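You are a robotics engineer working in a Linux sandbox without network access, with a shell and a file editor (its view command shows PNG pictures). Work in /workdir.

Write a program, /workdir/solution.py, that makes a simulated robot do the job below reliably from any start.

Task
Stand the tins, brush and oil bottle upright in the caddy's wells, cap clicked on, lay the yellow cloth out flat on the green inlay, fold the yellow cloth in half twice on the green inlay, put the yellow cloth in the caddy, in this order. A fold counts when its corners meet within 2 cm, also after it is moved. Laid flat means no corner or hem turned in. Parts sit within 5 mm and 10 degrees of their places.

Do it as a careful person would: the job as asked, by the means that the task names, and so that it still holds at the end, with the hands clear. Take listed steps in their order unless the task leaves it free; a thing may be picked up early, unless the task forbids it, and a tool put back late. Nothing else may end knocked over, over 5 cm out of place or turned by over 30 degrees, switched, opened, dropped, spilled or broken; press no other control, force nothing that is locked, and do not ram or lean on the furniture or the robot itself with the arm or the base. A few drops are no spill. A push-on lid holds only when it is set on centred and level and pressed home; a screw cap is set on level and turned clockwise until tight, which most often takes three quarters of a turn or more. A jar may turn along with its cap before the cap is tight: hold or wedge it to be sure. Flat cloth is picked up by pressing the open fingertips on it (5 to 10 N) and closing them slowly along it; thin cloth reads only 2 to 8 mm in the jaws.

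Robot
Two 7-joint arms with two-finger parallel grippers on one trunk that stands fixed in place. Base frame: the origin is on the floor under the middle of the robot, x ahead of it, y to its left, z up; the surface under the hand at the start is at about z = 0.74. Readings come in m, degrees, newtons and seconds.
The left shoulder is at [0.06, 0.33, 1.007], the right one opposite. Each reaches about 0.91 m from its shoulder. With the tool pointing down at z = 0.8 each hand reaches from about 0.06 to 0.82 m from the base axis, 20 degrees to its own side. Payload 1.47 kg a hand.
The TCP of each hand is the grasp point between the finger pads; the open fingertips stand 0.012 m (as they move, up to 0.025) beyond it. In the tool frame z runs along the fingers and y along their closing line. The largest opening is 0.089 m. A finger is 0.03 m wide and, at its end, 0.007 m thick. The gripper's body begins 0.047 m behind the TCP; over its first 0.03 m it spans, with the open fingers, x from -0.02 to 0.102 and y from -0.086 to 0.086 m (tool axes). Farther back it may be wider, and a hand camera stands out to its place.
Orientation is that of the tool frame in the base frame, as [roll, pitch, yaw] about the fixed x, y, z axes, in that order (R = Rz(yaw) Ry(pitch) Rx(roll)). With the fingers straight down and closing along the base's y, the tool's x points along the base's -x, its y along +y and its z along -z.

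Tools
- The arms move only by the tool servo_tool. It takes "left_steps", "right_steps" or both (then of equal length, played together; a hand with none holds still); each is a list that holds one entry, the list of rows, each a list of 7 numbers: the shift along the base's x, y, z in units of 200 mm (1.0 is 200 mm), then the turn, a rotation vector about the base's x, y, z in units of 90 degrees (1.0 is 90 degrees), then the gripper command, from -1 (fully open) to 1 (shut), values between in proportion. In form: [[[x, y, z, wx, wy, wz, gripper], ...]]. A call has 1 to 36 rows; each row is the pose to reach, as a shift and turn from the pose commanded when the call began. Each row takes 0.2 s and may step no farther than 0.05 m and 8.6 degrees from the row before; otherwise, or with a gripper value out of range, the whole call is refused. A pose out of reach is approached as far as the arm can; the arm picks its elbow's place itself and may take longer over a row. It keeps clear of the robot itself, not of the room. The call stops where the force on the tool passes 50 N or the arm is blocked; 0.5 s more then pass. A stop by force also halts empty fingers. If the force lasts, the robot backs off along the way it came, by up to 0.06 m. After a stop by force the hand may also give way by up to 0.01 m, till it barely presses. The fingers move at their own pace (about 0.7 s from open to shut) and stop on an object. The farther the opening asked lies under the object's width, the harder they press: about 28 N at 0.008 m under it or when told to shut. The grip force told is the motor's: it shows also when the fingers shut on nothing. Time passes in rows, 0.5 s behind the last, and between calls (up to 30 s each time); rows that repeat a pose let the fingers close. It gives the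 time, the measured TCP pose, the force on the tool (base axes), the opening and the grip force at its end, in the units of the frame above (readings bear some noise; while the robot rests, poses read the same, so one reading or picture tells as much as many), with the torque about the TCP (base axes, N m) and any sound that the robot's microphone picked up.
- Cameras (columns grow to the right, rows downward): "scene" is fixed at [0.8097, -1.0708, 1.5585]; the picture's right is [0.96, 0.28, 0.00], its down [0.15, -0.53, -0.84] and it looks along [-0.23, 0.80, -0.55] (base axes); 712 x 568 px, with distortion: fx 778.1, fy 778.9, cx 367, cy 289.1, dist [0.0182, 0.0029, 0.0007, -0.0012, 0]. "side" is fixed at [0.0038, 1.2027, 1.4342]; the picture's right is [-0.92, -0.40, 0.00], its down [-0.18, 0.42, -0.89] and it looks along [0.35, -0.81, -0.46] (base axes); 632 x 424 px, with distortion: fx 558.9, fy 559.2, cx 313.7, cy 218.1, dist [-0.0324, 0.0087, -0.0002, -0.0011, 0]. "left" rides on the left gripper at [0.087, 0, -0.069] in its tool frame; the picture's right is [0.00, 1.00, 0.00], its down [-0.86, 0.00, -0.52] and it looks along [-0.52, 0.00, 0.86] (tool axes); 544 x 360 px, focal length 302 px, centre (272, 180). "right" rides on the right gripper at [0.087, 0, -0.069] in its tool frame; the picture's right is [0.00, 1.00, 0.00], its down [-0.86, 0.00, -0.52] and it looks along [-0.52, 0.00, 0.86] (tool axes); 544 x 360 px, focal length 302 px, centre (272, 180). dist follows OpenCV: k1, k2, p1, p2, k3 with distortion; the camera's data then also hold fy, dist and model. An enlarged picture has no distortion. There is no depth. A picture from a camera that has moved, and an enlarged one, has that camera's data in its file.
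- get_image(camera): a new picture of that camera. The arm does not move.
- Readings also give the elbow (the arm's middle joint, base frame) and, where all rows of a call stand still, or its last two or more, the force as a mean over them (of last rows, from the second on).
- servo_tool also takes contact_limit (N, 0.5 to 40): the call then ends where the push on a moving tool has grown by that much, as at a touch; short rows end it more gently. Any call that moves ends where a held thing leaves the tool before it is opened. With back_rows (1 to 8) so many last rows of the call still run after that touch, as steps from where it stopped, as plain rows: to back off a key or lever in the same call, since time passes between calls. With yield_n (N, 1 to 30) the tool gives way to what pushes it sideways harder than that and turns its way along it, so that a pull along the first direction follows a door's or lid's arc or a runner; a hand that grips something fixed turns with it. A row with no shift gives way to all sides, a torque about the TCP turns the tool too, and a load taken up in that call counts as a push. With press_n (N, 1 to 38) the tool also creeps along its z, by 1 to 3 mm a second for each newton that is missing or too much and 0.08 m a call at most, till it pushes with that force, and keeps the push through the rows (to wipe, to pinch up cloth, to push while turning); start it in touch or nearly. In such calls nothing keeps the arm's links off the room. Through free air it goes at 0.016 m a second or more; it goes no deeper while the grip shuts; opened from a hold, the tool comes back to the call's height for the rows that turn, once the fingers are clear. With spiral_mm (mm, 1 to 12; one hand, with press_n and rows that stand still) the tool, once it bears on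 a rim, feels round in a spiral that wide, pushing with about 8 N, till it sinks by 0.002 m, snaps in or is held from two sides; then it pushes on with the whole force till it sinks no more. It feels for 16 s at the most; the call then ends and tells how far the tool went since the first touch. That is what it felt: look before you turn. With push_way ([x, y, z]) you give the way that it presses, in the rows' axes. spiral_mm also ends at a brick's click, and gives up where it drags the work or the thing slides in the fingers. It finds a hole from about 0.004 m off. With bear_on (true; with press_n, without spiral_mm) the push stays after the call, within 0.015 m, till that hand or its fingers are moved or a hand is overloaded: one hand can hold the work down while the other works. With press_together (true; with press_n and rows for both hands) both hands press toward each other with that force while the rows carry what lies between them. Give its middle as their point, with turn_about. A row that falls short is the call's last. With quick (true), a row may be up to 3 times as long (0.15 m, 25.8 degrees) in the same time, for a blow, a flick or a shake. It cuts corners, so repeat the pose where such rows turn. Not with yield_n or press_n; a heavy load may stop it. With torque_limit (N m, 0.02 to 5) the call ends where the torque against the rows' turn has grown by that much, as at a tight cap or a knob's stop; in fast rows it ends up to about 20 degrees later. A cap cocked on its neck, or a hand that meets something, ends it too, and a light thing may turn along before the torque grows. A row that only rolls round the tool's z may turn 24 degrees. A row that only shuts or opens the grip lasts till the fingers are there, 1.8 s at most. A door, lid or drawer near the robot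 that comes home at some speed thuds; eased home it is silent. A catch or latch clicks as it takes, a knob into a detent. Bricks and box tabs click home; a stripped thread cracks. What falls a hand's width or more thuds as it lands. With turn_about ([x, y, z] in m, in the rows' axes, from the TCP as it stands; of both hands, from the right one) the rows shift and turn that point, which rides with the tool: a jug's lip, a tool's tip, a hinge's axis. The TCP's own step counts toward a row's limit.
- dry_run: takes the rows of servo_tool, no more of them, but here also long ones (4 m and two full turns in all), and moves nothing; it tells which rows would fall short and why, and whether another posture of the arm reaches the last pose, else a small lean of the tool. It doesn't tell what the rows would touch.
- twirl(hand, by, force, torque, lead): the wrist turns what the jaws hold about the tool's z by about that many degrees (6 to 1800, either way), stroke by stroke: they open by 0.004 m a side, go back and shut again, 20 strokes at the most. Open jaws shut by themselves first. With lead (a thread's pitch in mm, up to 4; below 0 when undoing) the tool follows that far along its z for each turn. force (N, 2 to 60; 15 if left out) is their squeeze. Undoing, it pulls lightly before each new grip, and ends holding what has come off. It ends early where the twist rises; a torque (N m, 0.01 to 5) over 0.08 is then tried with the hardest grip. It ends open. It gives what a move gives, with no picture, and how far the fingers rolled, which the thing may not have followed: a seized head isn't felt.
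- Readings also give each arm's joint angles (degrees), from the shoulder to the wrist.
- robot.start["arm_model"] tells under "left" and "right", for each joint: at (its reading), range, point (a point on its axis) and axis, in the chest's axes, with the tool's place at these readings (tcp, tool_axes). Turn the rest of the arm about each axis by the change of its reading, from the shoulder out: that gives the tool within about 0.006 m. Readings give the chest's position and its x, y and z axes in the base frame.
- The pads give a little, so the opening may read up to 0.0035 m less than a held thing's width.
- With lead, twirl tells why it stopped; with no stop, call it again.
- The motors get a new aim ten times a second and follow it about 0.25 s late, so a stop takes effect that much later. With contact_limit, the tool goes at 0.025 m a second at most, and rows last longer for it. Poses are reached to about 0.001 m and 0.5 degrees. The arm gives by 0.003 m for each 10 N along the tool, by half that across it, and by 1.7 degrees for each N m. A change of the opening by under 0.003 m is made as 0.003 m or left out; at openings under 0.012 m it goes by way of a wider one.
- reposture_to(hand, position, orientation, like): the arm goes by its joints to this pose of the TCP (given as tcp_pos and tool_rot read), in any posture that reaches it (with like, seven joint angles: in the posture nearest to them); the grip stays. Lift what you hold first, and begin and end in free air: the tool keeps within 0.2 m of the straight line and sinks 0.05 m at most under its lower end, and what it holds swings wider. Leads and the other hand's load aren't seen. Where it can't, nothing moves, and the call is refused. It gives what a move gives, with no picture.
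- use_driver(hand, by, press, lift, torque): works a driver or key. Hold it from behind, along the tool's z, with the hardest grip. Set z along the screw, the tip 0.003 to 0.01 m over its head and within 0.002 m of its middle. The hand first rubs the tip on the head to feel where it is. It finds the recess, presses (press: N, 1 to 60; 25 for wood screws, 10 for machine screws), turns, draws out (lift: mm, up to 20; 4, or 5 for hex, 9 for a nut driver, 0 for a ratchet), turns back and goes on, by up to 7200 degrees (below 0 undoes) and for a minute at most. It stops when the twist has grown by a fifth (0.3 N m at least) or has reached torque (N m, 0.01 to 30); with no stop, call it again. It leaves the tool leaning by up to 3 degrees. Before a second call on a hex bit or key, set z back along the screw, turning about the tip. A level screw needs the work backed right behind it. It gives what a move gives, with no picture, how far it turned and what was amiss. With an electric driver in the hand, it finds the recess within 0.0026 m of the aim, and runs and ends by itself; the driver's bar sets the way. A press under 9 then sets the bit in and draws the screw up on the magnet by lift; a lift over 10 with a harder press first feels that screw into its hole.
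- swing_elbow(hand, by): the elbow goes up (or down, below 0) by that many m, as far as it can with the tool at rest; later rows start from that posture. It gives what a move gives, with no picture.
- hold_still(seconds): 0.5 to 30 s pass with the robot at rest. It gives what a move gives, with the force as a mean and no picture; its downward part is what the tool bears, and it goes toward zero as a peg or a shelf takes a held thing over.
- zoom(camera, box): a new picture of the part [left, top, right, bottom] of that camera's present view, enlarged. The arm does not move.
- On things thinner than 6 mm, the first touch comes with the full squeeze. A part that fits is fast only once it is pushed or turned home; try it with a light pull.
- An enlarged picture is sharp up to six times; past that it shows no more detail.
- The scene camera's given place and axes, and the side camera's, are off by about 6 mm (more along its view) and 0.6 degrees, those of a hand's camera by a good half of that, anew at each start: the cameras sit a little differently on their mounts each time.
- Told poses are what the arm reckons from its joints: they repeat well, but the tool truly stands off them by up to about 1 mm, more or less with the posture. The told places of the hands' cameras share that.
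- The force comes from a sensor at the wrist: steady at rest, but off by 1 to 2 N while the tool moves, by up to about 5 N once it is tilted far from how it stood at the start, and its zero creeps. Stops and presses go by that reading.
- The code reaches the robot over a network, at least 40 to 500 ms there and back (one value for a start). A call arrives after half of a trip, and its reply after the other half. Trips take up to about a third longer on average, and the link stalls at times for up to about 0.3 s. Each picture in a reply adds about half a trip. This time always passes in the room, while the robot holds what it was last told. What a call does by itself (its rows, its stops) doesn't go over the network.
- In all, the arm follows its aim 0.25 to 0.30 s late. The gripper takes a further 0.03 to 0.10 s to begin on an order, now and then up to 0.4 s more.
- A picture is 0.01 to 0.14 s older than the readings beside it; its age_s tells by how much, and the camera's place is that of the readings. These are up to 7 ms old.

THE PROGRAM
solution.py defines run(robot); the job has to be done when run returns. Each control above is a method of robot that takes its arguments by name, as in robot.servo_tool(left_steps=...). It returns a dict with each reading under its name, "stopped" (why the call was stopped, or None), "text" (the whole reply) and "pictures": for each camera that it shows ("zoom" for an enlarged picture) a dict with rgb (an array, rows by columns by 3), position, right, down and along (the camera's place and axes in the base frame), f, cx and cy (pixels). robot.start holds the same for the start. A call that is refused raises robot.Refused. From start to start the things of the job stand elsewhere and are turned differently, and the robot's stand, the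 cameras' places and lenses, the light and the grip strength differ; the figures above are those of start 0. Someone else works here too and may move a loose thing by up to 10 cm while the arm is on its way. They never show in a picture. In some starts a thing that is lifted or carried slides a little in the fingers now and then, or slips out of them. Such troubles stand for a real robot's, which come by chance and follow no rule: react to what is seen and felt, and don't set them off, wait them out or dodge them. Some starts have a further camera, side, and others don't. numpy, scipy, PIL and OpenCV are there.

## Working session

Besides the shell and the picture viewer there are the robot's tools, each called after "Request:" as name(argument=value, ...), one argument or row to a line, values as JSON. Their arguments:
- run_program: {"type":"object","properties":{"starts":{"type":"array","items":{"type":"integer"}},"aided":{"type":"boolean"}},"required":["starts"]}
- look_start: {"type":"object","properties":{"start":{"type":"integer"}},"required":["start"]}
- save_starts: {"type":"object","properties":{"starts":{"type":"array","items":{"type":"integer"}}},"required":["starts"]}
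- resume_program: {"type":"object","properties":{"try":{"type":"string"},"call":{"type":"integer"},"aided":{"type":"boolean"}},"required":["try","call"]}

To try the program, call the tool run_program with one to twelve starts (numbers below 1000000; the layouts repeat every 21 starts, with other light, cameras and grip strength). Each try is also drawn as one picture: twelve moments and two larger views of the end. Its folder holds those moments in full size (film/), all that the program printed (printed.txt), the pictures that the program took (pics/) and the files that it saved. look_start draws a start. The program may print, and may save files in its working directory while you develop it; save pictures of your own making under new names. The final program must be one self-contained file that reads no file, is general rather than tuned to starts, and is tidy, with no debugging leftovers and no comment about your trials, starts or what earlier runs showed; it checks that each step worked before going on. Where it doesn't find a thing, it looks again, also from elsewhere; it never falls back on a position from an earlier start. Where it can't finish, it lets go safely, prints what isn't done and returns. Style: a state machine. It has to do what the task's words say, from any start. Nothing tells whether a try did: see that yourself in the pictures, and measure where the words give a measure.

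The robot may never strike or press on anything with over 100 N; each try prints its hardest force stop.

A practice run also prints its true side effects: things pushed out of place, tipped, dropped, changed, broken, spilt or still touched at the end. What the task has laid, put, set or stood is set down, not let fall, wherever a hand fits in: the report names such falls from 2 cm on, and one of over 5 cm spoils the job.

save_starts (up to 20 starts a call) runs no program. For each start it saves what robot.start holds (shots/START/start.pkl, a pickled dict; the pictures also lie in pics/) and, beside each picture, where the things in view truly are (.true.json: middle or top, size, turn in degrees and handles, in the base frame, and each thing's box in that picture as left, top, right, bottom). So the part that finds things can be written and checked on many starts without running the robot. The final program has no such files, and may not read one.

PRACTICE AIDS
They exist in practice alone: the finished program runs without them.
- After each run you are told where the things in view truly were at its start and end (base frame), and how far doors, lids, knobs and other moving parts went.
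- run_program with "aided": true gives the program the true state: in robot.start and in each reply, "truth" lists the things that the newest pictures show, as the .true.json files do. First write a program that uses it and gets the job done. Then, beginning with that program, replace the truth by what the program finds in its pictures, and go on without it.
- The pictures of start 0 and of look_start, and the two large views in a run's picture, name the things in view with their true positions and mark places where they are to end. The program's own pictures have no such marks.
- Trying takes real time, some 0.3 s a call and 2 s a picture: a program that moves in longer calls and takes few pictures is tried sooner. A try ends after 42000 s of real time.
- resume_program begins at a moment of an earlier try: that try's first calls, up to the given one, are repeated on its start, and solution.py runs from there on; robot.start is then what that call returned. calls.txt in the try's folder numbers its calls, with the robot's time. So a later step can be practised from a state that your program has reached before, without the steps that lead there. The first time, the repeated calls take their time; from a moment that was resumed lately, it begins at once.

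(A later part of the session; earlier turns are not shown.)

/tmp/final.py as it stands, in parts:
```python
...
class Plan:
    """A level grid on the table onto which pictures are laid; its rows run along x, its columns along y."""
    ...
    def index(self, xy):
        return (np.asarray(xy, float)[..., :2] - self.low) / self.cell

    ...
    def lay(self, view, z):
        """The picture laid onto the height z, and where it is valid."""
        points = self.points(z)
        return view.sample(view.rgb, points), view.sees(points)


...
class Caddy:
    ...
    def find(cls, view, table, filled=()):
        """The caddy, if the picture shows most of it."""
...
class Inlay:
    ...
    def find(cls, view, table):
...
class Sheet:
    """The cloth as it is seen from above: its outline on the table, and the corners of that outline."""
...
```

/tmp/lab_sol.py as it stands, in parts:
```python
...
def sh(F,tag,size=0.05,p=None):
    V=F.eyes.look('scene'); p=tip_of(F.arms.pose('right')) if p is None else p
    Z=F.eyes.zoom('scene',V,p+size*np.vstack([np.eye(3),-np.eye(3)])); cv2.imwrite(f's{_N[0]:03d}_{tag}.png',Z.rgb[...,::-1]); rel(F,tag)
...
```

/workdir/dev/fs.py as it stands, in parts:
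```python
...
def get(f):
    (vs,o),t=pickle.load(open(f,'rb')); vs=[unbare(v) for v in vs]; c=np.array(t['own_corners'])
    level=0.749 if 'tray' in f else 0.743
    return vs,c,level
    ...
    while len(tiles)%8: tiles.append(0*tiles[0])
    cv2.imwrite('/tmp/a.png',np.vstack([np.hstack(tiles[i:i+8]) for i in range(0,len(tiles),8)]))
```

```bash
cd /workdir && sed -n 52,150p src/80_folder.py; cat dev/job.sh dev/lab2.py dev/m33.py; tail -5 dev/jobs.txt
```

```text
    def take_corners(self, sheet, xy, wanted):
        """Pinches the cloth at the best two corners that can be reached and lifted; None if it isn't held."""
        pairs, options = self.corner_pairs(sheet, wanted), []
        for score, a, b in pairs[:30]:
            if len(options) < 8:
                pinches = {"left": self.corner_pinch(a, b.tip), "right": self.corner_pinch(b, a.tip)}
                options += [(score - 0.4 * cost, hold, a, b) for cost, hold in self.holds_for(pinches, xy, self.HIGH, self.OFFS)]
        for score, hold, a, b in sorted(options, key=lambda o: -o[0]):
            if self.approach(hold.poses, hold.lifting(xy, self.HIGH)):
                log('   choose', round(score, 2), round(pairs[0][0], 2), round(hold.line), [(c.tip.round(3).tolist(), round(c.sharp, 2)) for c in (a, b)])  #DBG
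                self.missed += [a.tip, b.tip]
                if self.pinch(hold.poses, 6):
                    return hold
                self.missed = self.missed[:-2] + [c.tip for h, c in zip(HANDS, (a, b)) if not self.holds(h)]
                self.set_down()
                return None
        self.fetch(sheet)
        return None

    def fetch(self, sheet):
        """Draws the cloth toward the near middle of the lane with one hand, so that other corners come in reach."""
        inlay = self.inlay
        goal = np.array([inlay.near + 0.15, inlay.middle(SHORT)])
        inner = sheet.border[::25] + 0.03 * np.array([unit(sheet.middle - p) for p in sheet.border[::25]])
        spots = [p for p in inner if p[0] > inlay.near + 0.01 and all(norm(p - other) > 0.04 for other in self.missed)]
        by = goal - sheet.middle if norm(goal - sheet.middle) > 0.05 else np.array([0.1, 0.0])
        for spot, hand in itertools.product(sorted(spots, key=lambda p: -p @ by)[:12], HANDS):
            for _, q in self.stances(hand, Pinch(spot, azimuth(by), 0.05), 0, self.OFFS)[:1]:
                end = np.maximum(spot + by, (inlay.near + 0.04, inlay.right + 0.04))
                there = {hand: by_tip(hand, at(end, self.room.table + 0.06), q[3], q[4:6])}
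                self.scout.park(*HANDS)
                if self.approach({hand: q}, [there]):
                    self.missed.append(spot)
                    if self.pinch({hand: q}, 8, lift=0.05):
                        self.carry([there], step=0.03)
                    return self.set_down([hand])
        raise Trouble("no part of the cloth can be reached")

    def drape(self, hold, y, low, end):
        """Lowers the hanging cloth before the table's edge and draws it along the line y onto the inlay,
        as far as x = end or until nothing trails."""
        near = self.inlay.near
        limit = near + 0.2
        while limit < near + LONG + 0.03 and self.wrists_clear(hold.at((limit + 0.005, y), 0.003)):
            limit += 0.005
        before, last = near - 0.06, min(near + LONG - 0.012, limit - 0.03)
        end = min(end, last)
        log('   DRAPE', round(end - near, 3), round(limit - near, 3))  #DBG
        self.carry([hold.at((before, y), self.HIGH)] + [hold.at((before, y), low)] * 3)
        self.carry([hold.at((before + share * (end - before), y), height)
                    for share, height in ((0.35, 0.6 * low), (0.75, 0.045), (0.95, 0.025))], step=0.03)
        while end < last and self.trails():
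            end = min(end + 0.06, last)
            self.carry([hold.at((end - 0.015, y), 0.025)], step=0.02)
        self.carry([self.lowered(hold.at((end, y), 0.0), 0.004)], step=0.02)
        logcloth2(self, 'laid')  #DBG
        self.let_go(HANDS, self.room.table + 0.003, (min(0.04, limit - end), 0))
        self.missed = []

    def spread(self, sheet, wanted=()):
        """Lifts the cloth by two corners, pulls it taut and lays it out."""
        arms, inlay = self.arms, self.inlay
        aloft = np.array([inlay.near + 0.06, inlay.middle(SHORT)])
        hold = self.take_corners(sheet, aloft, wanted)
        if hold is None:
            return
        creased, self.creased = self.creased, dict.fromkeys(self.creased, False)
        turned_over = (sheet.middle - hold.middle) @ heading(hold.line - 90) > 0.05
        self.carry(hold.lifting(aloft, self.HIGH))
        arms.move({h: [moved(arms.pose(h), (0, SIDE[h] * max(0.02, 0.48 - hold.span) / 2, 0))] for h in HANDS},
                  step=0.02, contact_limit=3)
        hold = Hold({h: arms.pose(h) for h in HANDS}, self.room.table)
        log('   TAUT', round(hold.span, 4), arms.force('left'), arms.force('right'))  #DBG
        by_its_end = sheet.nearly_open and abs(hold.span - 0.265) < 0.035
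        low, length = (0.3, LONG) if by_its_end else (0.16, 0.23)
        ends = ("far", "near") if turned_over else ("near", "far")
        self.creased = {end: by_its_end and creased[was] for end, was in zip(("near", "far"), ends)}
        y = inlay.middle(min(hold.span, LONG - 0.03) + 0.025)
        self.crosswise, hold.span = hold.span > 0.34, min(hold.span - 0.005, 0.33)
        hold.straighten((inlay.near + 0.1, y), 0.1)
        self.carry([hold.at((aloft[0], y), self.HIGH)])
        self.drape(hold, y, low, inlay.near + length)

    def unhem(self, sheet):
        """Spreads the cloth by the long side whose hem stands up; pinched and pulled taut, that is bent back."""
        aside = (1 - self.flatter_side(sheet, 0.3, {1: 0.0, -1: 0.0})) / 2
        self.spread(sheet, [sheet.point(0, aside), sheet.point(1, aside)])

    def peel(self, hand, q):
        """Pinches lightly, anew if need be, until the jaws have the top layer alone; failing that, more layers."""
        for opening, force, thickest in ((0.03, 4, 0.003), (0.027, 4, 0.003), (0.034, 3, 0.003), (0.04, 7, 0.02)):
            if self.pinch({hand: moved(q, opening=opening)}, force, lift=0.012) and self.arms.width(hand) < thickest:
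                return True
            self.arms.shift(hand, opening=0.03)
        return False

    def shake_out(self, sheet):
        """Lifts the cloth by the top layer at one corner, so that its folds fall open, and lays it out aslant.
#!/bin/bash
# job.sh "base dict items" variant...
cd /workdir; b=$1; shift; : > dev/jobs.txt; : > dev/variant.txt; for v in "$@"; do echo "{$b,$v}" >> dev/jobs.txt; done; cat dev/jobs.txt
import re as _re
def job():
    import fcntl
    with open('/workdir/dev/variant.txt','r+') as f:
        fcntl.flock(f,fcntl.LOCK_EX); done=f.read().split()
        jobs=[eval(l) for l in open('/workdir/dev/jobs.txt').read().strip().split('\n')]
        for k,v in enumerate(jobs):
            if str(k) not in done: f.write(f' {k}'); return v
def nums(s): return [float(x) for x in _re.findall(r'-?\d+\.\d*(?:e[-+]?\d+)?',s)]
def setup(run):
    T=open(f'/workdir/runs/{run}/log.txt').read()
    v=nums(_re.search(r'   inlay (.*)',T).group(1))
    r=nums([l for l in _re.findall(r'   caddy \[[^]]*\][^[]*\[[^]]*\]',T) if not l.endswith('[]')][-1])
    return v[:3],v[3:7],v[7:13],r[5:11]
def fits(v):
    C={int(l.split()[0][1:]):l for l in open(f"/workdir/runs/{v['run']}/log.txt") if l.startswith('#')}
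    m=_re.search(r't=([\d.]+)',C[v['call']]); return abs(float(m.group(1))-_START['time_s'])<0.25
def lab2(robot):
    global _START; _START=robot.start
    v=job(); log('JOB',v); inlay,caddy,left,right=setup(v.get('base',v['run']))
    log('   inlay',*inlay,0,caddy[:3],caddy[3],left); log('   caddy',caddy[:3],caddy[3],1.0,right)
    truth0(robot); J=Job(robot); A=J.arms
    J.room.stowed=list(PARTS); J.room.set_caddy(Caddy(caddy[:3],caddy[3])); J.room.table=caddy[2]-0.026
    J.folder.inlay=Inlay(*inlay,np.zeros((0,3))); J.scout.eyes.correction.update(left=np.array(left),right=np.array(right))
    A.opening={h:0.0 if A.width(h)<0.013 and A.read(h,'finger_force')>3 else A.width(h) for h in HANDS}
    return v,J,A,J.folder
def shot(F,tag,p=None,size=0.17):
    V=F.eyes.look('scene'); p=np.mean([tip_of(F.arms.pose(h)) for h in HANDS],0)-0.04*UP if p is None else p
    Z=F.eyes.zoom('scene',V,p+size*np.vstack([np.eye(3),-np.eye(3)])); cv2.imwrite(f's{_N[0]:03d}_{tag}.png',Z.rgb[...,::-1])
    c=np.array(TRUTH['yellow cloth']['own_corners'])*1000; d=np.linalg.norm(c[:,None]-c[None],axis=2)
    log('   SHOT',tag,(c-c.mean(0)).round().astype(int).tolist(),'max',round(d.max()),'w',[F.arms.width(h) for h in HANDS])
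def rel(F,tag):
    c=np.array(TRUTH['yellow cloth']['own_corners'])*1000; d=np.linalg.norm(c[:,None]-c[None],axis=2); m=c[:,:2].mean(0); c[:,:2]-=m; c[:,2]-=741
    log('RES',tag,c.round().astype(int).tolist(),'max',round(d.max()),'w',F.arms.width('right'),'g',F.arms.read('right','finger_force'),'mean',m.round())
def sh(F,tag,size=0.04,hand=True):
    p=tip_of(F.arms.pose('right'))+0.01*UP
    V=F.eyes.look('scene'); Z=F.eyes.zoom('scene',V,p+size*np.vstack([np.eye(3),-np.eye(3)])); im=cv2.resize(Z.rgb[...,::-1],(400,319))
    R=F.eyes.look('right'); im=np.vstack([im,cv2.resize(R.rgb[150:,152:392,::-1],(400,350))])
    cv2.putText(im,tag,(5,20),0,0.7,(255,255,255),2); cv2.imwrite(f's{_N[0]:03d}_{tag}.png',im); rel(F,tag)
def about_inner(p,way,opening,lean=0.0,dz=0.0,dx=0.0):
    "pose with the inner fingertip where it is in p; lean>0 raises the outer fingertip"
    s=np.sign(axes(p)[:2,1]@way); inner=tip_of(p)+s*axes(p)[:,1]*(p[6]/2+0.0035)
    r=pose(p,p[3],p[4:6]-lean*way,opening)
    r[:3]=inner+at(dx*way,dz)-s*axes(r)[:,1]*(opening/2+0.0035)-tip_length(opening)*axes(r)[:,2]
    return r
def finish_tow(F,spine,way,q,v):
    path=F.towing(spine+0.035*way,way)
    st=[{'right':by_tip('right',tip,q[3]+turn,(1-k/len(path))*q[4:6])} for k,(tip,turn) in enumerate(path)]
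    if v.get('pics'):
        F.carry(st[:5],step=0.02); sh(F,'tow5'); F.carry(st[5:14],step=0.02); sh(F,'tow14',0.07); st=st[14:]
    F.carry(st,step=0.02); F.eyes.look('scene'); rel(F,'laid')
    if v.get('free'):
        F.let_go(['right'],F.room.caddy.tray()[2]+0.01); V=F.view_tray(); cv2.imwrite('s999_tray.png',cv2.resize(V.rgb[...,::-1],(1011,669))); rel(F,'free')
def run(robot):
    v,J,A,F=lab2(robot); h='right'; p=A.pose(h); way=unit(axes(p)[:2,1]); way=way*-np.sign(way[0])
    spine=tip_of(p)[:2]-0.0125*way+v.get('along',0)*across(way); depth,out=v.get('depth',0.035),v.get('out',0.01)
    q=pinching(Pinch(spine+(depth-out)/2*way,azimuth(way),depth+out),F.room.table,p[3],0)
    q=about_inner(q,way,q[6],v.get('lean0',-4),0.002)
    A.go({h:[moved(q,0.02*UP)]}); rel(F,'before')
    globals()[v.get('how','sweep')](F,q,way,v)
    finish_tow(F,spine,way,A.pose(h),v)
def quick_press(F,q,force):
    A=F.arms; h='right'; A.go({h:[moved(q,0.013*UP)]},step=0.012); reading=float(np.clip(force+A.force(h)[2],2,30)); idle=F.load(h)
    A.move({h:[moved(q,0.004*UP)]}); A.move({h:[A.pose(h)]*6},press_n=reading,push_way=DOWN)
    push,torque=F.load(h)-idle; log('RES press',push.round(1),round(across(torque)@unit(axes(q)[:2,1])/(force*(q[6]/2+0.0035)),2),'tip z',round(1000*(lowest(A.pose(h))-F.room.table),1))
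    return reading
def sweep(F,q,way,v):
    A=F.arms; h='right'; reading=quick_press(F,q,v.get('f',5)); pics=v.get('pics')
    if pics: sh(F,'pressed')
    for o,lean,n in v.get('stages',[(0.014,0,6)]):
        p=A.pose(h); rows=[about_inner(p,way,p[6]+(o-p[6])*s,lean*s) for s in (*np.linspace(0,1,n+1)[1:],1,1)]
        A.move({h:rows},press_n=reading,push_way=DOWN)
        if pics: sh(F,f'o{o*1000:.0f}')
    p=moved(A.pose(h),v.get('up',0.008)*UP); A.move({h:[p,moved(p,opening=0),moved(p,opening=0)]}); log('RES shut',A.width(h),A.read(h,'finger_force'))
    F.tighten([h])
    sh(F,'shut')
def retry(F,q,way,v):
    A=F.arms; h='right'; q0=q
    for k,(dd,along) in enumerate(v['tries']):
        q=about_inner(q0,way,q0[6]+dd,0,0,dd); q=moved(q,at(along*across(way),0))
        if k: A.go({h:[moved(q,0.02*UP)]})
        sweep(F,q,way,v)
        if 0.0038<A.width(h)<0.007 or k==len(v['tries'])-1: return
        p=moved(A.pose(h),-0.006*UP); A.move({h:[moved(p,opening=0.014)]})
        p=A.pose(h); reading=float(np.clip(4+A.force(h)[2],2,30))
        A.move({h:[p]*3+[about_inner(p,way,o) for o in (0.02,0.027,0.034,q[6],q[6])]},press_n=reading,push_way=DOWN)
        A.move({h:[moved(A.pose(h),0.02*UP)]}); sh(F,'undone')
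{'run':'108_start56','call':456,'depth':0.028,'how':'retry','tries':[(0,0),(-0.006,0)],'free':1}
{'run':'108_start56','call':456,'depth':0.017,'free':1}
{'run':'108_start56','call':456,'depth':0.022,'along':0.03,'free':1}
```

```bash
cd /workdir && cat src/10_motion.py
```

```text
import collections
import contextlib
import functools
import itertools
import time

import cv2
import numpy as np
from scipy import ndimage
from scipy.spatial.transform import Rotation

# ----------------------------------------------------------------------------
# Geometry of the robot
#
# A hand pose is the vector [x, y, z, face, lean_x, lean_y, opening]: the TCP,
# the azimuth of the camera's side of the hand, the lean of the fingers from
# straight down (degrees, toward where they point) and the jaws' opening.
# ----------------------------------------------------------------------------

HANDS = ("left", "right")
SIDE = {"left": 1, "right": -1}
SHOULDER = {h: np.array([0.06, 0.33 * SIDE[h], 1.007]) for h in HANDS}
WIDE = 0.089
PAD = 0.0147
REACH = 0.632
UP = np.array([0.0, 0.0, 1.0])
CAMERA_MOUNT = np.array([0.087, 0.0, -0.069])


class Trouble(Exception):
    """A step did not work out; the state machine decides what comes next."""


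def norm(v):
    return float(np.linalg.norm(v))


def unit(v):
    v = np.asarray(v, float)
    return v / (np.linalg.norm(v) + 1e-12)


def heading(degrees):
    return np.array([np.cos(np.radians(degrees)), np.sin(np.radians(degrees))])


def azimuth(v):
    return float(np.degrees(np.arctan2(v[1], v[0])))


def wrap(degrees, period=360.0):
    return (degrees + period / 2) % period - period / 2


def across(v):
    return np.array([-v[1], v[0]])


def at(xy, z):
    return np.array([xy[0], xy[1], z], float)


def pose(p, face=0.0, lean=(0.0, 0.0), opening=WIDE):
    """A hand pose. A single number as lean tips the fingers toward the camera's side."""
    if np.isscalar(lean):
        lean = lean * heading(face)
    return np.array([p[0], p[1], p[2], face, lean[0], lean[1], opening], float)


def moved(q, by=(0.0, 0.0, 0.0), z=None, opening=None):
    q = np.array(q, float)
    q[:3] += by
    if z is not None:
        q[2] = z
    if opening is not None:
        q[6] = opening
    return q


def lean_matrix(lean):
    return Rotation.from_rotvec([lean[1], -lean[0], 0.0], degrees=True).as_matrix()


def axes(q):
    """The tool's axes (columns) in the base frame."""
    c, s = heading(q[3])
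    return lean_matrix(q[4:6]) @ np.array([[c, s, 0.0], [s, -c, 0.0], [0.0, 0.0, -1.0]])


def face_and_lean(frame, near):
    z = frame[:, 2]
    lean = unit(z[:2]) * np.degrees(np.arccos(np.clip(-z[2], -1, 1)))
    face = azimuth(lean_matrix(lean).T @ frame[:, 0])
    return near + wrap(face - near), lean


def outward(hand, p):
    return azimuth(np.asarray(p)[:2] - SHOULDER[hand][:2])


def wrist(hand, q):
    z = axes(q)[:, 2]
    flange = q[:3] - 0.247 * z
    d = at(heading(outward(hand, flange)), -0.15)
    return flange - 0.076 * unit(d - (d @ z) * z)


def in_reach(hand, q):
    return (norm(wrist(hand, q) - SHOULDER[hand]) < REACH
            and abs(q[3] - outward(hand, q)) < 160)


def drawn_in(hand, q):
    """The pose, brought toward the shoulder as far as is needed to reach it."""
    excess = norm(wrist(hand, q) - SHOULDER[hand]) - REACH + 0.01
    return moved(q, at(-max(excess, 0) * heading(outward(hand, q)), 0))


def tip_length(opening):
    """How far the fingertips stand beyond the TCP."""
    return 0.025 - 0.0131 * ((opening - 0.017) / 0.072) ** 2


def tip_of(q):
    return q[:3] + tip_length(q[6]) * axes(q)[:, 2]


def by_tip(hand, tip, face, lean=(0.0, 0.0)):
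    """The pose that has the shut fingertips at a point, leaned on away from the shoulder until it is in reach."""
    q = pose(tip, face, lean, 0.0)
    while True:
        q[:3] = tip - tip_length(0.0) * axes(q)[:, 2]
        if norm(wrist(hand, q) - SHOULDER[hand]) < REACH - 0.004 or norm(q[4:6]) > 80:
            return q
        q[4:6] += heading(outward(hand, tip))


@functools.lru_cache(maxsize=256)
def hand_model(opening):
    """Spheres (x, y, z, radius in the tool's axes) that trace the fingers and cover the rest of the hand."""
    half, tip = opening / 2, tip_length(opening)
    parts = []
    for s in (-1, 1):
        for back, thick in ((0, 0.007), (0.011, 0.01), (0.023, 0.013), (0.036, 0.016)):
            parts += [(x, s * (half + y), tip - back, 0) for x in (-PAD, -PAD / 2, 0, PAD / 2, PAD) for y in (0, thick)]
        parts += [(0, s * (half + 0.016), tip - 0.05, 0.016), (0, s * (half + 0.026), -0.062, 0.019),
                  (0, s * 0.022, -0.077, 0.03), (0, s * 0.015, -0.115, 0.04)]
    parts += [(0, 0, -z, 0.048) for z in (0.16, 0.2, 0.24, 0.28)]
    parts += [(*CAMERA_MOUNT, 0.02), (0.06, 0, -0.1, 0.014), (-0.053, 0, -0.112, 0.03)]
    return np.array(parts)


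def hand_spheres(q):
    model = hand_model(round(q[6], 3))
    return q[:3] + model[:, :3] @ axes(q).T, model[:, 3]


def lowest(q):
    centres, radii = hand_spheres(q)
    return (centres[:, 2] - radii).min()


def strain(hand, q):
    """How awkward a pose is for the arm; infinite if it is out of reach."""
    if not in_reach(hand, q):
        return np.inf
    span = norm(wrist(hand, q) - SHOULDER[hand])
    back = -q[4:6] @ heading(outward(hand, q))
    return (max(0, span - 0.57) * 15 + max(0, 0.33 - span) * 15 + max(0, back) / 25
            + max(0, abs(q[3] - outward(hand, q)) - 120) / 40)


def pose_of(hand, p, frame, opening):
    face, lean = face_and_lean(frame, outward(hand, p))
    return pose(p, face, lean, opening)


def wrist_spheres(hand, q):
    """The wrist, with the motor that stands out to one side of it or the other."""
    w = wrist(hand, q)
    side = unit(np.cross(axes(q)[:, 2], at(heading(outward(hand, w)), -0.15)))
    return w + np.outer((-0.11, 0.0, 0.11), side), np.array([0.045, 0.055, 0.045])


def arm_spheres(hand, q):
    """The hand and the forearm, with the elbow taken to be up."""
    centres, radii = hand_spheres(q)
    w = wrist(hand, q)
    span = min(norm(w - SHOULDER[hand]), 0.645)
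    along = unit(w - SHOULDER[hand])
    a = (span ** 2 + 0.298 ** 2 - 0.351 ** 2) / (2 * span)
    elbow = SHOULDER[hand] + a * along + np.sqrt(max(0.298 ** 2 - a ** 2, 0)) * unit(UP - along[2] * along)
    forearm = np.linspace(w, elbow, 8)
    return np.vstack([centres, forearm]), np.concatenate([radii, np.full(8, 0.055)])


def gap_between(a, b):
    distance = np.linalg.norm(a[0][:, None] - b[0][None], axis=2)
    return float((distance - a[1][:, None] - b[1][None]).min())


def arms_gap(left, right):
    return gap_between(arm_spheres("left", left), arm_spheres("right", right))


def by_hand(stations):
    """A list of {hand: pose} as {hand: [poses]}."""
    return {h: [poses[h] for poses in stations] for h in stations[0]}


class Arms:
    """Moves the hands along straight pieces between poses and keeps the last readings."""

    def __init__(self, robot):
        self.robot = robot
        self.readings = robot.start
        self.snaps = 0
        self.opening = {h: 0.0 if robot.start[h + "_finger_force"] > 4 else robot.start[h + "_width"]
                        for h in HANDS}

    def call(self, name, **arguments):
        try:
            reply = getattr(self.robot, name)(**arguments)
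        except self.robot.Refused as refusal:
            raise Trouble(f"{name} was refused: {refusal}") from None
        if "left_tcp_pos" in reply:
            self.readings = reply
            self.snaps += any("heard" in line and "snap" in line for line in reply["text"].splitlines())
        return reply

    def read(self, hand, name):
        return np.array(self.readings[f"{hand}_{name}"], float)

    def width(self, hand):
        return float(self.read(hand, "width"))

    def force(self, hand):
        return self.read(hand, "wrist_force")

    def frame(self, hand):
        return Rotation.from_euler("xyz", self.read(hand, "tool_rot"), degrees=True).as_matrix()

    def pose(self, hand):
        p = self.read(hand, "tcp_pos")
        roll = self.read(hand, "joint angles")[6]
        near = azimuth(p - self.read(hand, "elbow")) + SIDE[hand] * roll
        face, lean = face_and_lean(self.frame(hand), near)
        return pose(p, face, lean, self.opening[hand])

    def rows(self, ways, step, turn):
        """Cuts the ways of one or both hands into rows that they play together. Arms near each other
        take short rows, as the robot checks each against where the other one was."""
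        last = {h: self.pose(h) for h in ways}
        rows = {h: [] for h in ways}
        for goals in zip(*ways.values()):
            count, stride = 1, step
            if len(ways) == 2:
                passed = {h: np.linspace(last[h], q, 3) for h, q in zip(ways, goals)}
                stride = min(step, max(0.028, min(map(arms_gap, passed["left"], passed["right"]))))
            for h, q in zip(ways, goals):
                d = q - last[h]
                count = max(count, int(np.ceil(norm(d[:3]) / stride)),
                            int(np.ceil((abs(d[3]) + norm(d[4:6])) / turn)))
            for h, q in zip(ways, goals):
                rows[h] += [last[h] + (q - last[h]) * k / count for k in range(1, count + 1)]
                last[h] = q
        return rows

    def steps(self, hand, rows):
        """The rows in the servo's units; each turn is told the way round that follows on from the last."""
        p, frame = self.read(hand, "tcp_pos"), self.frame(hand)
        steps, last = [], np.zeros(3)
        for q in rows:
            turn = Rotation.from_matrix(axes(q) @ frame.T).as_rotvec(degrees=True)
            last = min(turn, turn - 360 * unit(turn), key=lambda t: norm(t - last))
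            steps.append([float(v) for v in (*(q[:3] - p) / 0.2, *last / 90, np.clip(1 - 2 * q[6] / WIDE, -1, 1))])
        return [steps]

    def move(self, ways, step=0.045, turn=7.0, **options):
        """Plays ways ({hand: [poses]}); returns why it was stopped, or None."""
        rows = self.rows(ways, step, turn)
        total, done = len(next(iter(rows.values()))), 0
        while done < total:
            count = min(36, total - done)
            for h in rows:
                start = self.pose(h)
                swing = [abs(q[3] - start[3]) + norm(q[4:6] - start[4:6]) for q in rows[h][done:done + count]]
                count = min([count] + [max(k, 1) for k, s in enumerate(swing) if s > 125])
            part = {h: rows[h][done:done + count] for h in rows}
            reply = self.call("servo_tool", **{h + "_steps": self.steps(h, part[h]) for h in part}, **options)
            for h in part:
                self.opening[h] = part[h][-1][6]
            done += count
            if reply["stopped"]:
                return reply["stopped"]
            if done < total and any(norm(self.read(h, "tcp_pos") - part[h][-1][:3]) > 0.004 for h in part):
                if any(norm(self.read(h, "tcp_pos") - part[h][-1][:3]) > 0.03 for h in part):
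                    return "fell short"
                rows, done = self.rows({h: rows[h][done:] for h in rows}, step * 1.02, turn * 1.02), 0
                total = len(next(iter(rows.values())))
        return None

    def go(self, ways, slack=0.012, **options):
        """A move through free air that has to arrive."""
        stopped = self.move(ways, **options)
        for h, way in ways.items():
            q = self.pose(h)
            if norm(q[:3] - way[-1][:3]) > slack or norm(q[3:6] - way[-1][3:6]) > 8:
                raise Trouble(f"the {h} hand did not arrive ({stopped or 'out of reach'})")

    def can_follow(self, ways):
        """Whether the robot's own check finds all of the ways in reach."""
        for coarse in (1, 1.5, 2, 3):
            rows = self.rows(ways, 0.1 * coarse, 25 * coarse)
            if all(len(part) <= 36 for part in rows.values()):
                break
        steps = {h + "_steps": self.steps(h, part[:36]) for h, part in rows.items()}
        return "every row is in reach" in self.call("dry_run", **steps)["text"]

    def shift(self, hand, by=(0.0, 0.0, 0.0), opening=None, **options):
        return self.move({hand: [moved(self.pose(hand), by, opening=opening)]}, **options)

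    def reposture(self, hand, by=(0.0, 0.0, 0.0)):
        """Goes to a plain posture with the elbow up and the wrist the right way round, and shifts the hand on the way."""
        joints = self.read(hand, "joint angles")
        bend, roll = (-joints[5], wrap(joints[6] + 180)) if abs(joints[4]) > 100 and joints[5] < 0 else joints[5:]
        log('   UNWIND', hand, joints)  #DBG
        with contextlib.suppress(Trouble):
            self.call("reposture_to", hand=hand, position=(self.read(hand, "tcp_pos") + by).tolist(),
                      orientation=self.read(hand, "tool_rot").tolist(), like=[0.0, -15.0, 0.0, 115.0, 0.0, float(bend), float(roll)])
        log('   UNWOUND', hand, self.read(hand, "joint angles"))  #DBG

    def is_wound_up(self, hand):
        """Whether the shoulder is twisted, the wrist is the wrong way round or the elbow has swung toward the other arm."""
        joints = self.read(hand, "joint angles")
        inward = SIDE[hand] * (arm_spheres(hand, self.pose(hand))[0][-1] - self.read(hand, "elbow"))[1]
        log('   posture', hand, joints, self.read(hand, "elbow"), round(inward, 3))  #DBG
        return np.abs(joints[[0, 2]]).max() > 115 or (abs(joints[4]) > 100 and joints[5] < 0) or inward > 0.05

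    def part(self):
        """Takes the hands apart where they stand in each other's way."""
        if arms_gap(*map(self.pose, HANDS)) < 0.07:
            for hand in (*HANDS, *HANDS):
                self.shift(hand, (0, 0.035 * SIDE[hand], 0.005), step=0.02, contact_limit=10)

    def unlock(self, hand):
        """Bends an elbow that has been stretched past straight, which no straight move can do."""
        if self.read(hand, "joint angles")[3] < 25:
            self.shift(hand, 0.06 * UP, step=0.01)
            self.reposture(hand, at(-0.07 * heading(outward(hand, self.pose(hand))), 0.05))
```

```bash
cd /workdir && for s in 83 89 90 87; do echo == $s; grep -B9 "SCOOP" runs/120_start$s/log.txt | grep -vE "dry_run|way gap|posture" | cut -c1-210 | sed 's/servo_tool//; s/real[0-9]*//' | head -32; done
```

```text
== 83
   press right 4.9 -1.02 [-2.5  0.2]
#604  t=1186.1  {'press_n': 5.425, 'push_way': [0, 0, -1]} n4 R[0.4714, 0.0847, 0.7668][90, -4, 0] F[-0.2, -0.3, 6.2] w0.0305 g0.9
   press right 5.9 -0.67 [-3.5   0.09]
#605  t=1187.8  {'press_n': 5.425, 'push_way': [0, 0, -1]} n4 R[0.4714, 0.0846, 0.7667][90, -4, 0] F[0.0, -0.1, 6.0] w0.0305 g0.6
   press right 5.7 -0.71 [-3.9  -0.11]
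#606  t=1189.4  {'press_n': 5.425, 'push_way': [0, 0, -1]} n4 R[0.4713, 0.0847, 0.7666][90, -5, 0] F[0.3, -0.1, 5.2] w0.03 g0.1
   press right 4.9 -0.57 [-4.8  -0.01]
#607  t=1192.0  {'press_n': 5.425, 'push_way': [0, 0, -1]} n9 R[0.4636, 0.0848, 0.7678][90, -5, 0] F[1.1, 0.4, 5.9] w0.0132 g1.2
#608  t=1194.5   n3 R[0.4628, 0.0845, 0.772][90, -5, 0] F[-0.1, 0.7, 0.1] w0.0 g21.9
   SCOOP 0.0
== 89
   press right 5.1 -1.04 [-2.79  0.23]
#514  t=960.5  {'press_n': 4.525, 'push_way': [0, 0, -1]} n4 R[0.6144, 0.0642, 0.7667][87, -4, 0] F[0.3, -1.7, 4.8] w0.0301 g0.3
   press right 5.4 -0.55 [-3.68  0.47]
#515  t=961.9  {'press_n': 4.525, 'push_way': [0, 0, -1]} n4 R[0.6143, 0.0643, 0.7665][87, -4, 0] F[0.4, -1.7, 4.9] w0.0301 g0.2
   press right 5.5 -0.97 [-3.99  0.28]
#516  t=964.4  {'press_n': 4.525, 'push_way': [0, 0, -1]} n9 R[0.6067, 0.0649, 0.7683][87, -4, 0] F[1.4, -2.0, 4.6] w0.014 g3.6
#517  t=970.4   n3 R[0.6053, 0.0641, 0.773][87, -4, 0] F[0.3, -1.3, 1.4] w0.0046 g4.7
   SLACK [(0.0046, 4.7)]
#518  t=971.8   n3 R[0.6056, 0.0643, 0.7746][87, -4, 0] F[0.1, -1.8, 2.6] w0.0032 g25.3
   SCOOP 0.0032
--
   press right 6.3 -0.65 [-1.7   0.14]
#539  t=1005.5  {'press_n': 5.5, 'push_way': [0, 0, -1]} n4 R[0.6093, 0.0653, 0.7677][89, -2, 0] F[0.3, -1.4, 5.5] w0.0259 g0.1
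   press right 5.5 0.23 [-2.    0.05]
#540  t=1006.9  {'press_n': 5.5, 'push_way': [0, 0, -1]} n4 R[0.6093, 0.0653, 0.7677][89, -2, 0] F[0.3, -1.3, 5.4] w0.0259 g0.4
   press right 5.4 0.12 [-2.    0.05]
#541  t=1009.3  {'press_n': 5.5, 'push_way': [0, 0, -1]} n9 R[0.6047, 0.0655, 0.7681][88, -2, 0] F[1.9, -1.4, 5.8] w0.0143 g4.8
#542  t=1015.4   n3 R[0.6024, 0.0644, 0.7713][88, -2, 0] F[0.2, -1.3, 0.0] w0.0 g0.1
   SLACK [(0.0, 0.1)]
#543  t=1017.0   n3 R[0.6023, 0.0645, 0.7713][88, -2, 0] F[0.2, -1.5, -0.1] w0.0 g22.2
   SCOOP 0.0
--
   press right 5.9 -1.14 [-3.2   0.16]
#564  t=1050.6  {'press_n': 6.175, 'push_way': [0, 0, -1]} n4 R[0.6012, 0.0671, 0.7661][91, -5, 0] F[0.1, -2.5, 7.0] w0.0336 g0.1
   press right 6.7 -0.46 [-4.5   0.24]
#565  t=1052.1  {'press_n': 6.175, 'push_way': [0, 0, -1]} n4 R[0.6008, 0.0671, 0.7662][91, -4, 0] F[0.6, -1.5, 5.6] w0.0333 g0.0
   press right 5.3 -0.25 [-4.4   0.35]
#566  t=1054.5  {'press_n': 6.175, 'push_way': [0, 0, -1]} n9 R[0.5922, 0.0668, 0.7675][91, -5, 0] F[2.2, -1.4, 6.2] w0.0136 g2.4
#567  t=1060.5   n3 R[0.5901, 0.0662, 0.7714][91, -5, 0] F[0.0, -1.3, 2.7] w0.0038 g8.9
   SLACK [(0.0038, 8.9)]
#568  t=1062.0   n3 R[0.5898, 0.0661, 0.7707][91, -5, 0] F[0.2, -1.8, 1.2] w0.0035 g27.9
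   SCOOP 0.0035
== 90
   press right 4.4 -1.01 [-1.8   0.33]
#521  t=1043.1  {'press_n': 5.925, 'push_way': [0, 0, -1]} n4 R[0.5679, 0.0636, 0.7674][89, -2, 0] F[-0.4, 1.2, 5.9] w0.0304 g0.1 | right hand out of reach, approached as far as the arm can: row 
   press right 5.1 -0.78 [-2.29  0.44]
#522  t=1044.1  {'press_n': 5.925, 'push_way': [0, 0, -1]} n4 R[0.5685, 0.0623, 0.767][89, -3, 0] F[-0.5, 1.3, 5.8] w0.0304 g0.9 | right hand out of reach, approached as far as the arm can: row 1
   press right 5.0 -0.64 [-2.79  0.44]
#523  t=1045.2  {'press_n': 5.925, 'push_way': [0, 0, -1]} n4 R[0.5684, 0.0616, 0.7672][89, -3, 1] F[-0.7, 1.6, 6.1] w0.0304 g0.1 | right hand out of reach, approached as far as the arm can: row 
   press right 5.3 -0.79 [-2.79  0.54]
#524  t=1047.8  {'press_n': 5.925, 'push_way': [0, 0, -1]} n9 R[0.5615, 0.0612, 0.7678][89, -3, 0] F[0.2, -0.1, 6.7] w0.0121 g0.0
#525  t=1050.1   n3 R[0.5605, 0.0602, 0.7716][89, -3, 0] F[-0.3, 0.2, 0.8] w0.0044 g27.8
   SCOOP 0.0044
== 87
   press right 5.4 -1.35 [-2.6   0.12]
#546  t=976.3  {'press_n': 5.525, 'push_way': [0, 0, -1]} n4 R[0.5692, 0.058, 0.7664][85, -3, 0] F[0.0, -1.5, 5.6] w0.0307 g0.6
   press right 5.2 -1.48 [-3.21  0.07]
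#547  t=977.8  {'press_n': 5.525, 'push_way': [0, 0, -1]} n4 R[0.5686, 0.0578, 0.7661][85, -4, 0] F[0.5, -1.1, 5.5] w0.0303 g0.4
   press right 5.1 -1.25 [-4.28  0.46]
#548  t=979.2  {'press_n': 5.525, 'push_way': [0, 0, -1]} n4 R[0.5691, 0.0578, 0.7661][85, -5, 0] F[1.0, -1.0, 5.1] w0.0303 g0.1
   press right 4.7 -0.82 [-4.99  0.33]
#549  t=981.6  {'press_n': 5.525, 'push_way': [0, 0, -1]} n9 R[0.5614, 0.0589, 0.767][85, -5, 0] F[1.5, -0.4, 4.9] w0.0133 g0.0
#550  t=983.5   n3 R[0.5595, 0.0577, 0.7708][85, -5, 0] F[0.4, -0.2, 0.3] w0.0044 g28.0
   SCOOP 0.0044
```

```bash
cd /workdir && cat > /tmp/sp.py <<'E'
import sys; sys.path.insert(0,'/workdir/dev')
from fs import *
tiles=[]
for s,ks in ((83,(14,15)),(89,(13,14,15)),(85,(12,13)),(84,(11,)),(87,(10,)),(90,(14,)),(91,(13,)),(92,(14,))):
  for k in ks:
    f=glob.glob(f'/workdir/runs/120_start{s}/k{k:02d}_*.pkl')[0]; vs,c,level=get(f)
    m=c[:,:2].mean(0); plan=Plan(m-0.3,m+0.3,0.001); sh=Sheet.find(vs,plan,0.742); p,w=sh.spine
    P=Plan(sh.middle-(0.1,0.12),sh.middle+(0.1,0.12),0.0006); im=np.ascontiguousarray(P.lay(vs[0],0.742)[0][...,::-1])
    for q in (p,p-0.01*w,p+0.02*w): cv2.circle(im,tuple(P.index(q)[::-1].astype(int)),2,(0,0,255),1)
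    im=np.ascontiguousarray(im[::-1,::-1]); cv2.putText(im,f"{s}:{k}",(3,14),0,0.5,(255,255,255),1); tiles.append(im[:333,:400])
cv2.imwrite('/tmp/a.png',np.vstack([np.hstack(tiles[i:i+4]) for i in range(0,12,4)]))
E
python3 /tmp/sp.py
```

```text
(no output)
```

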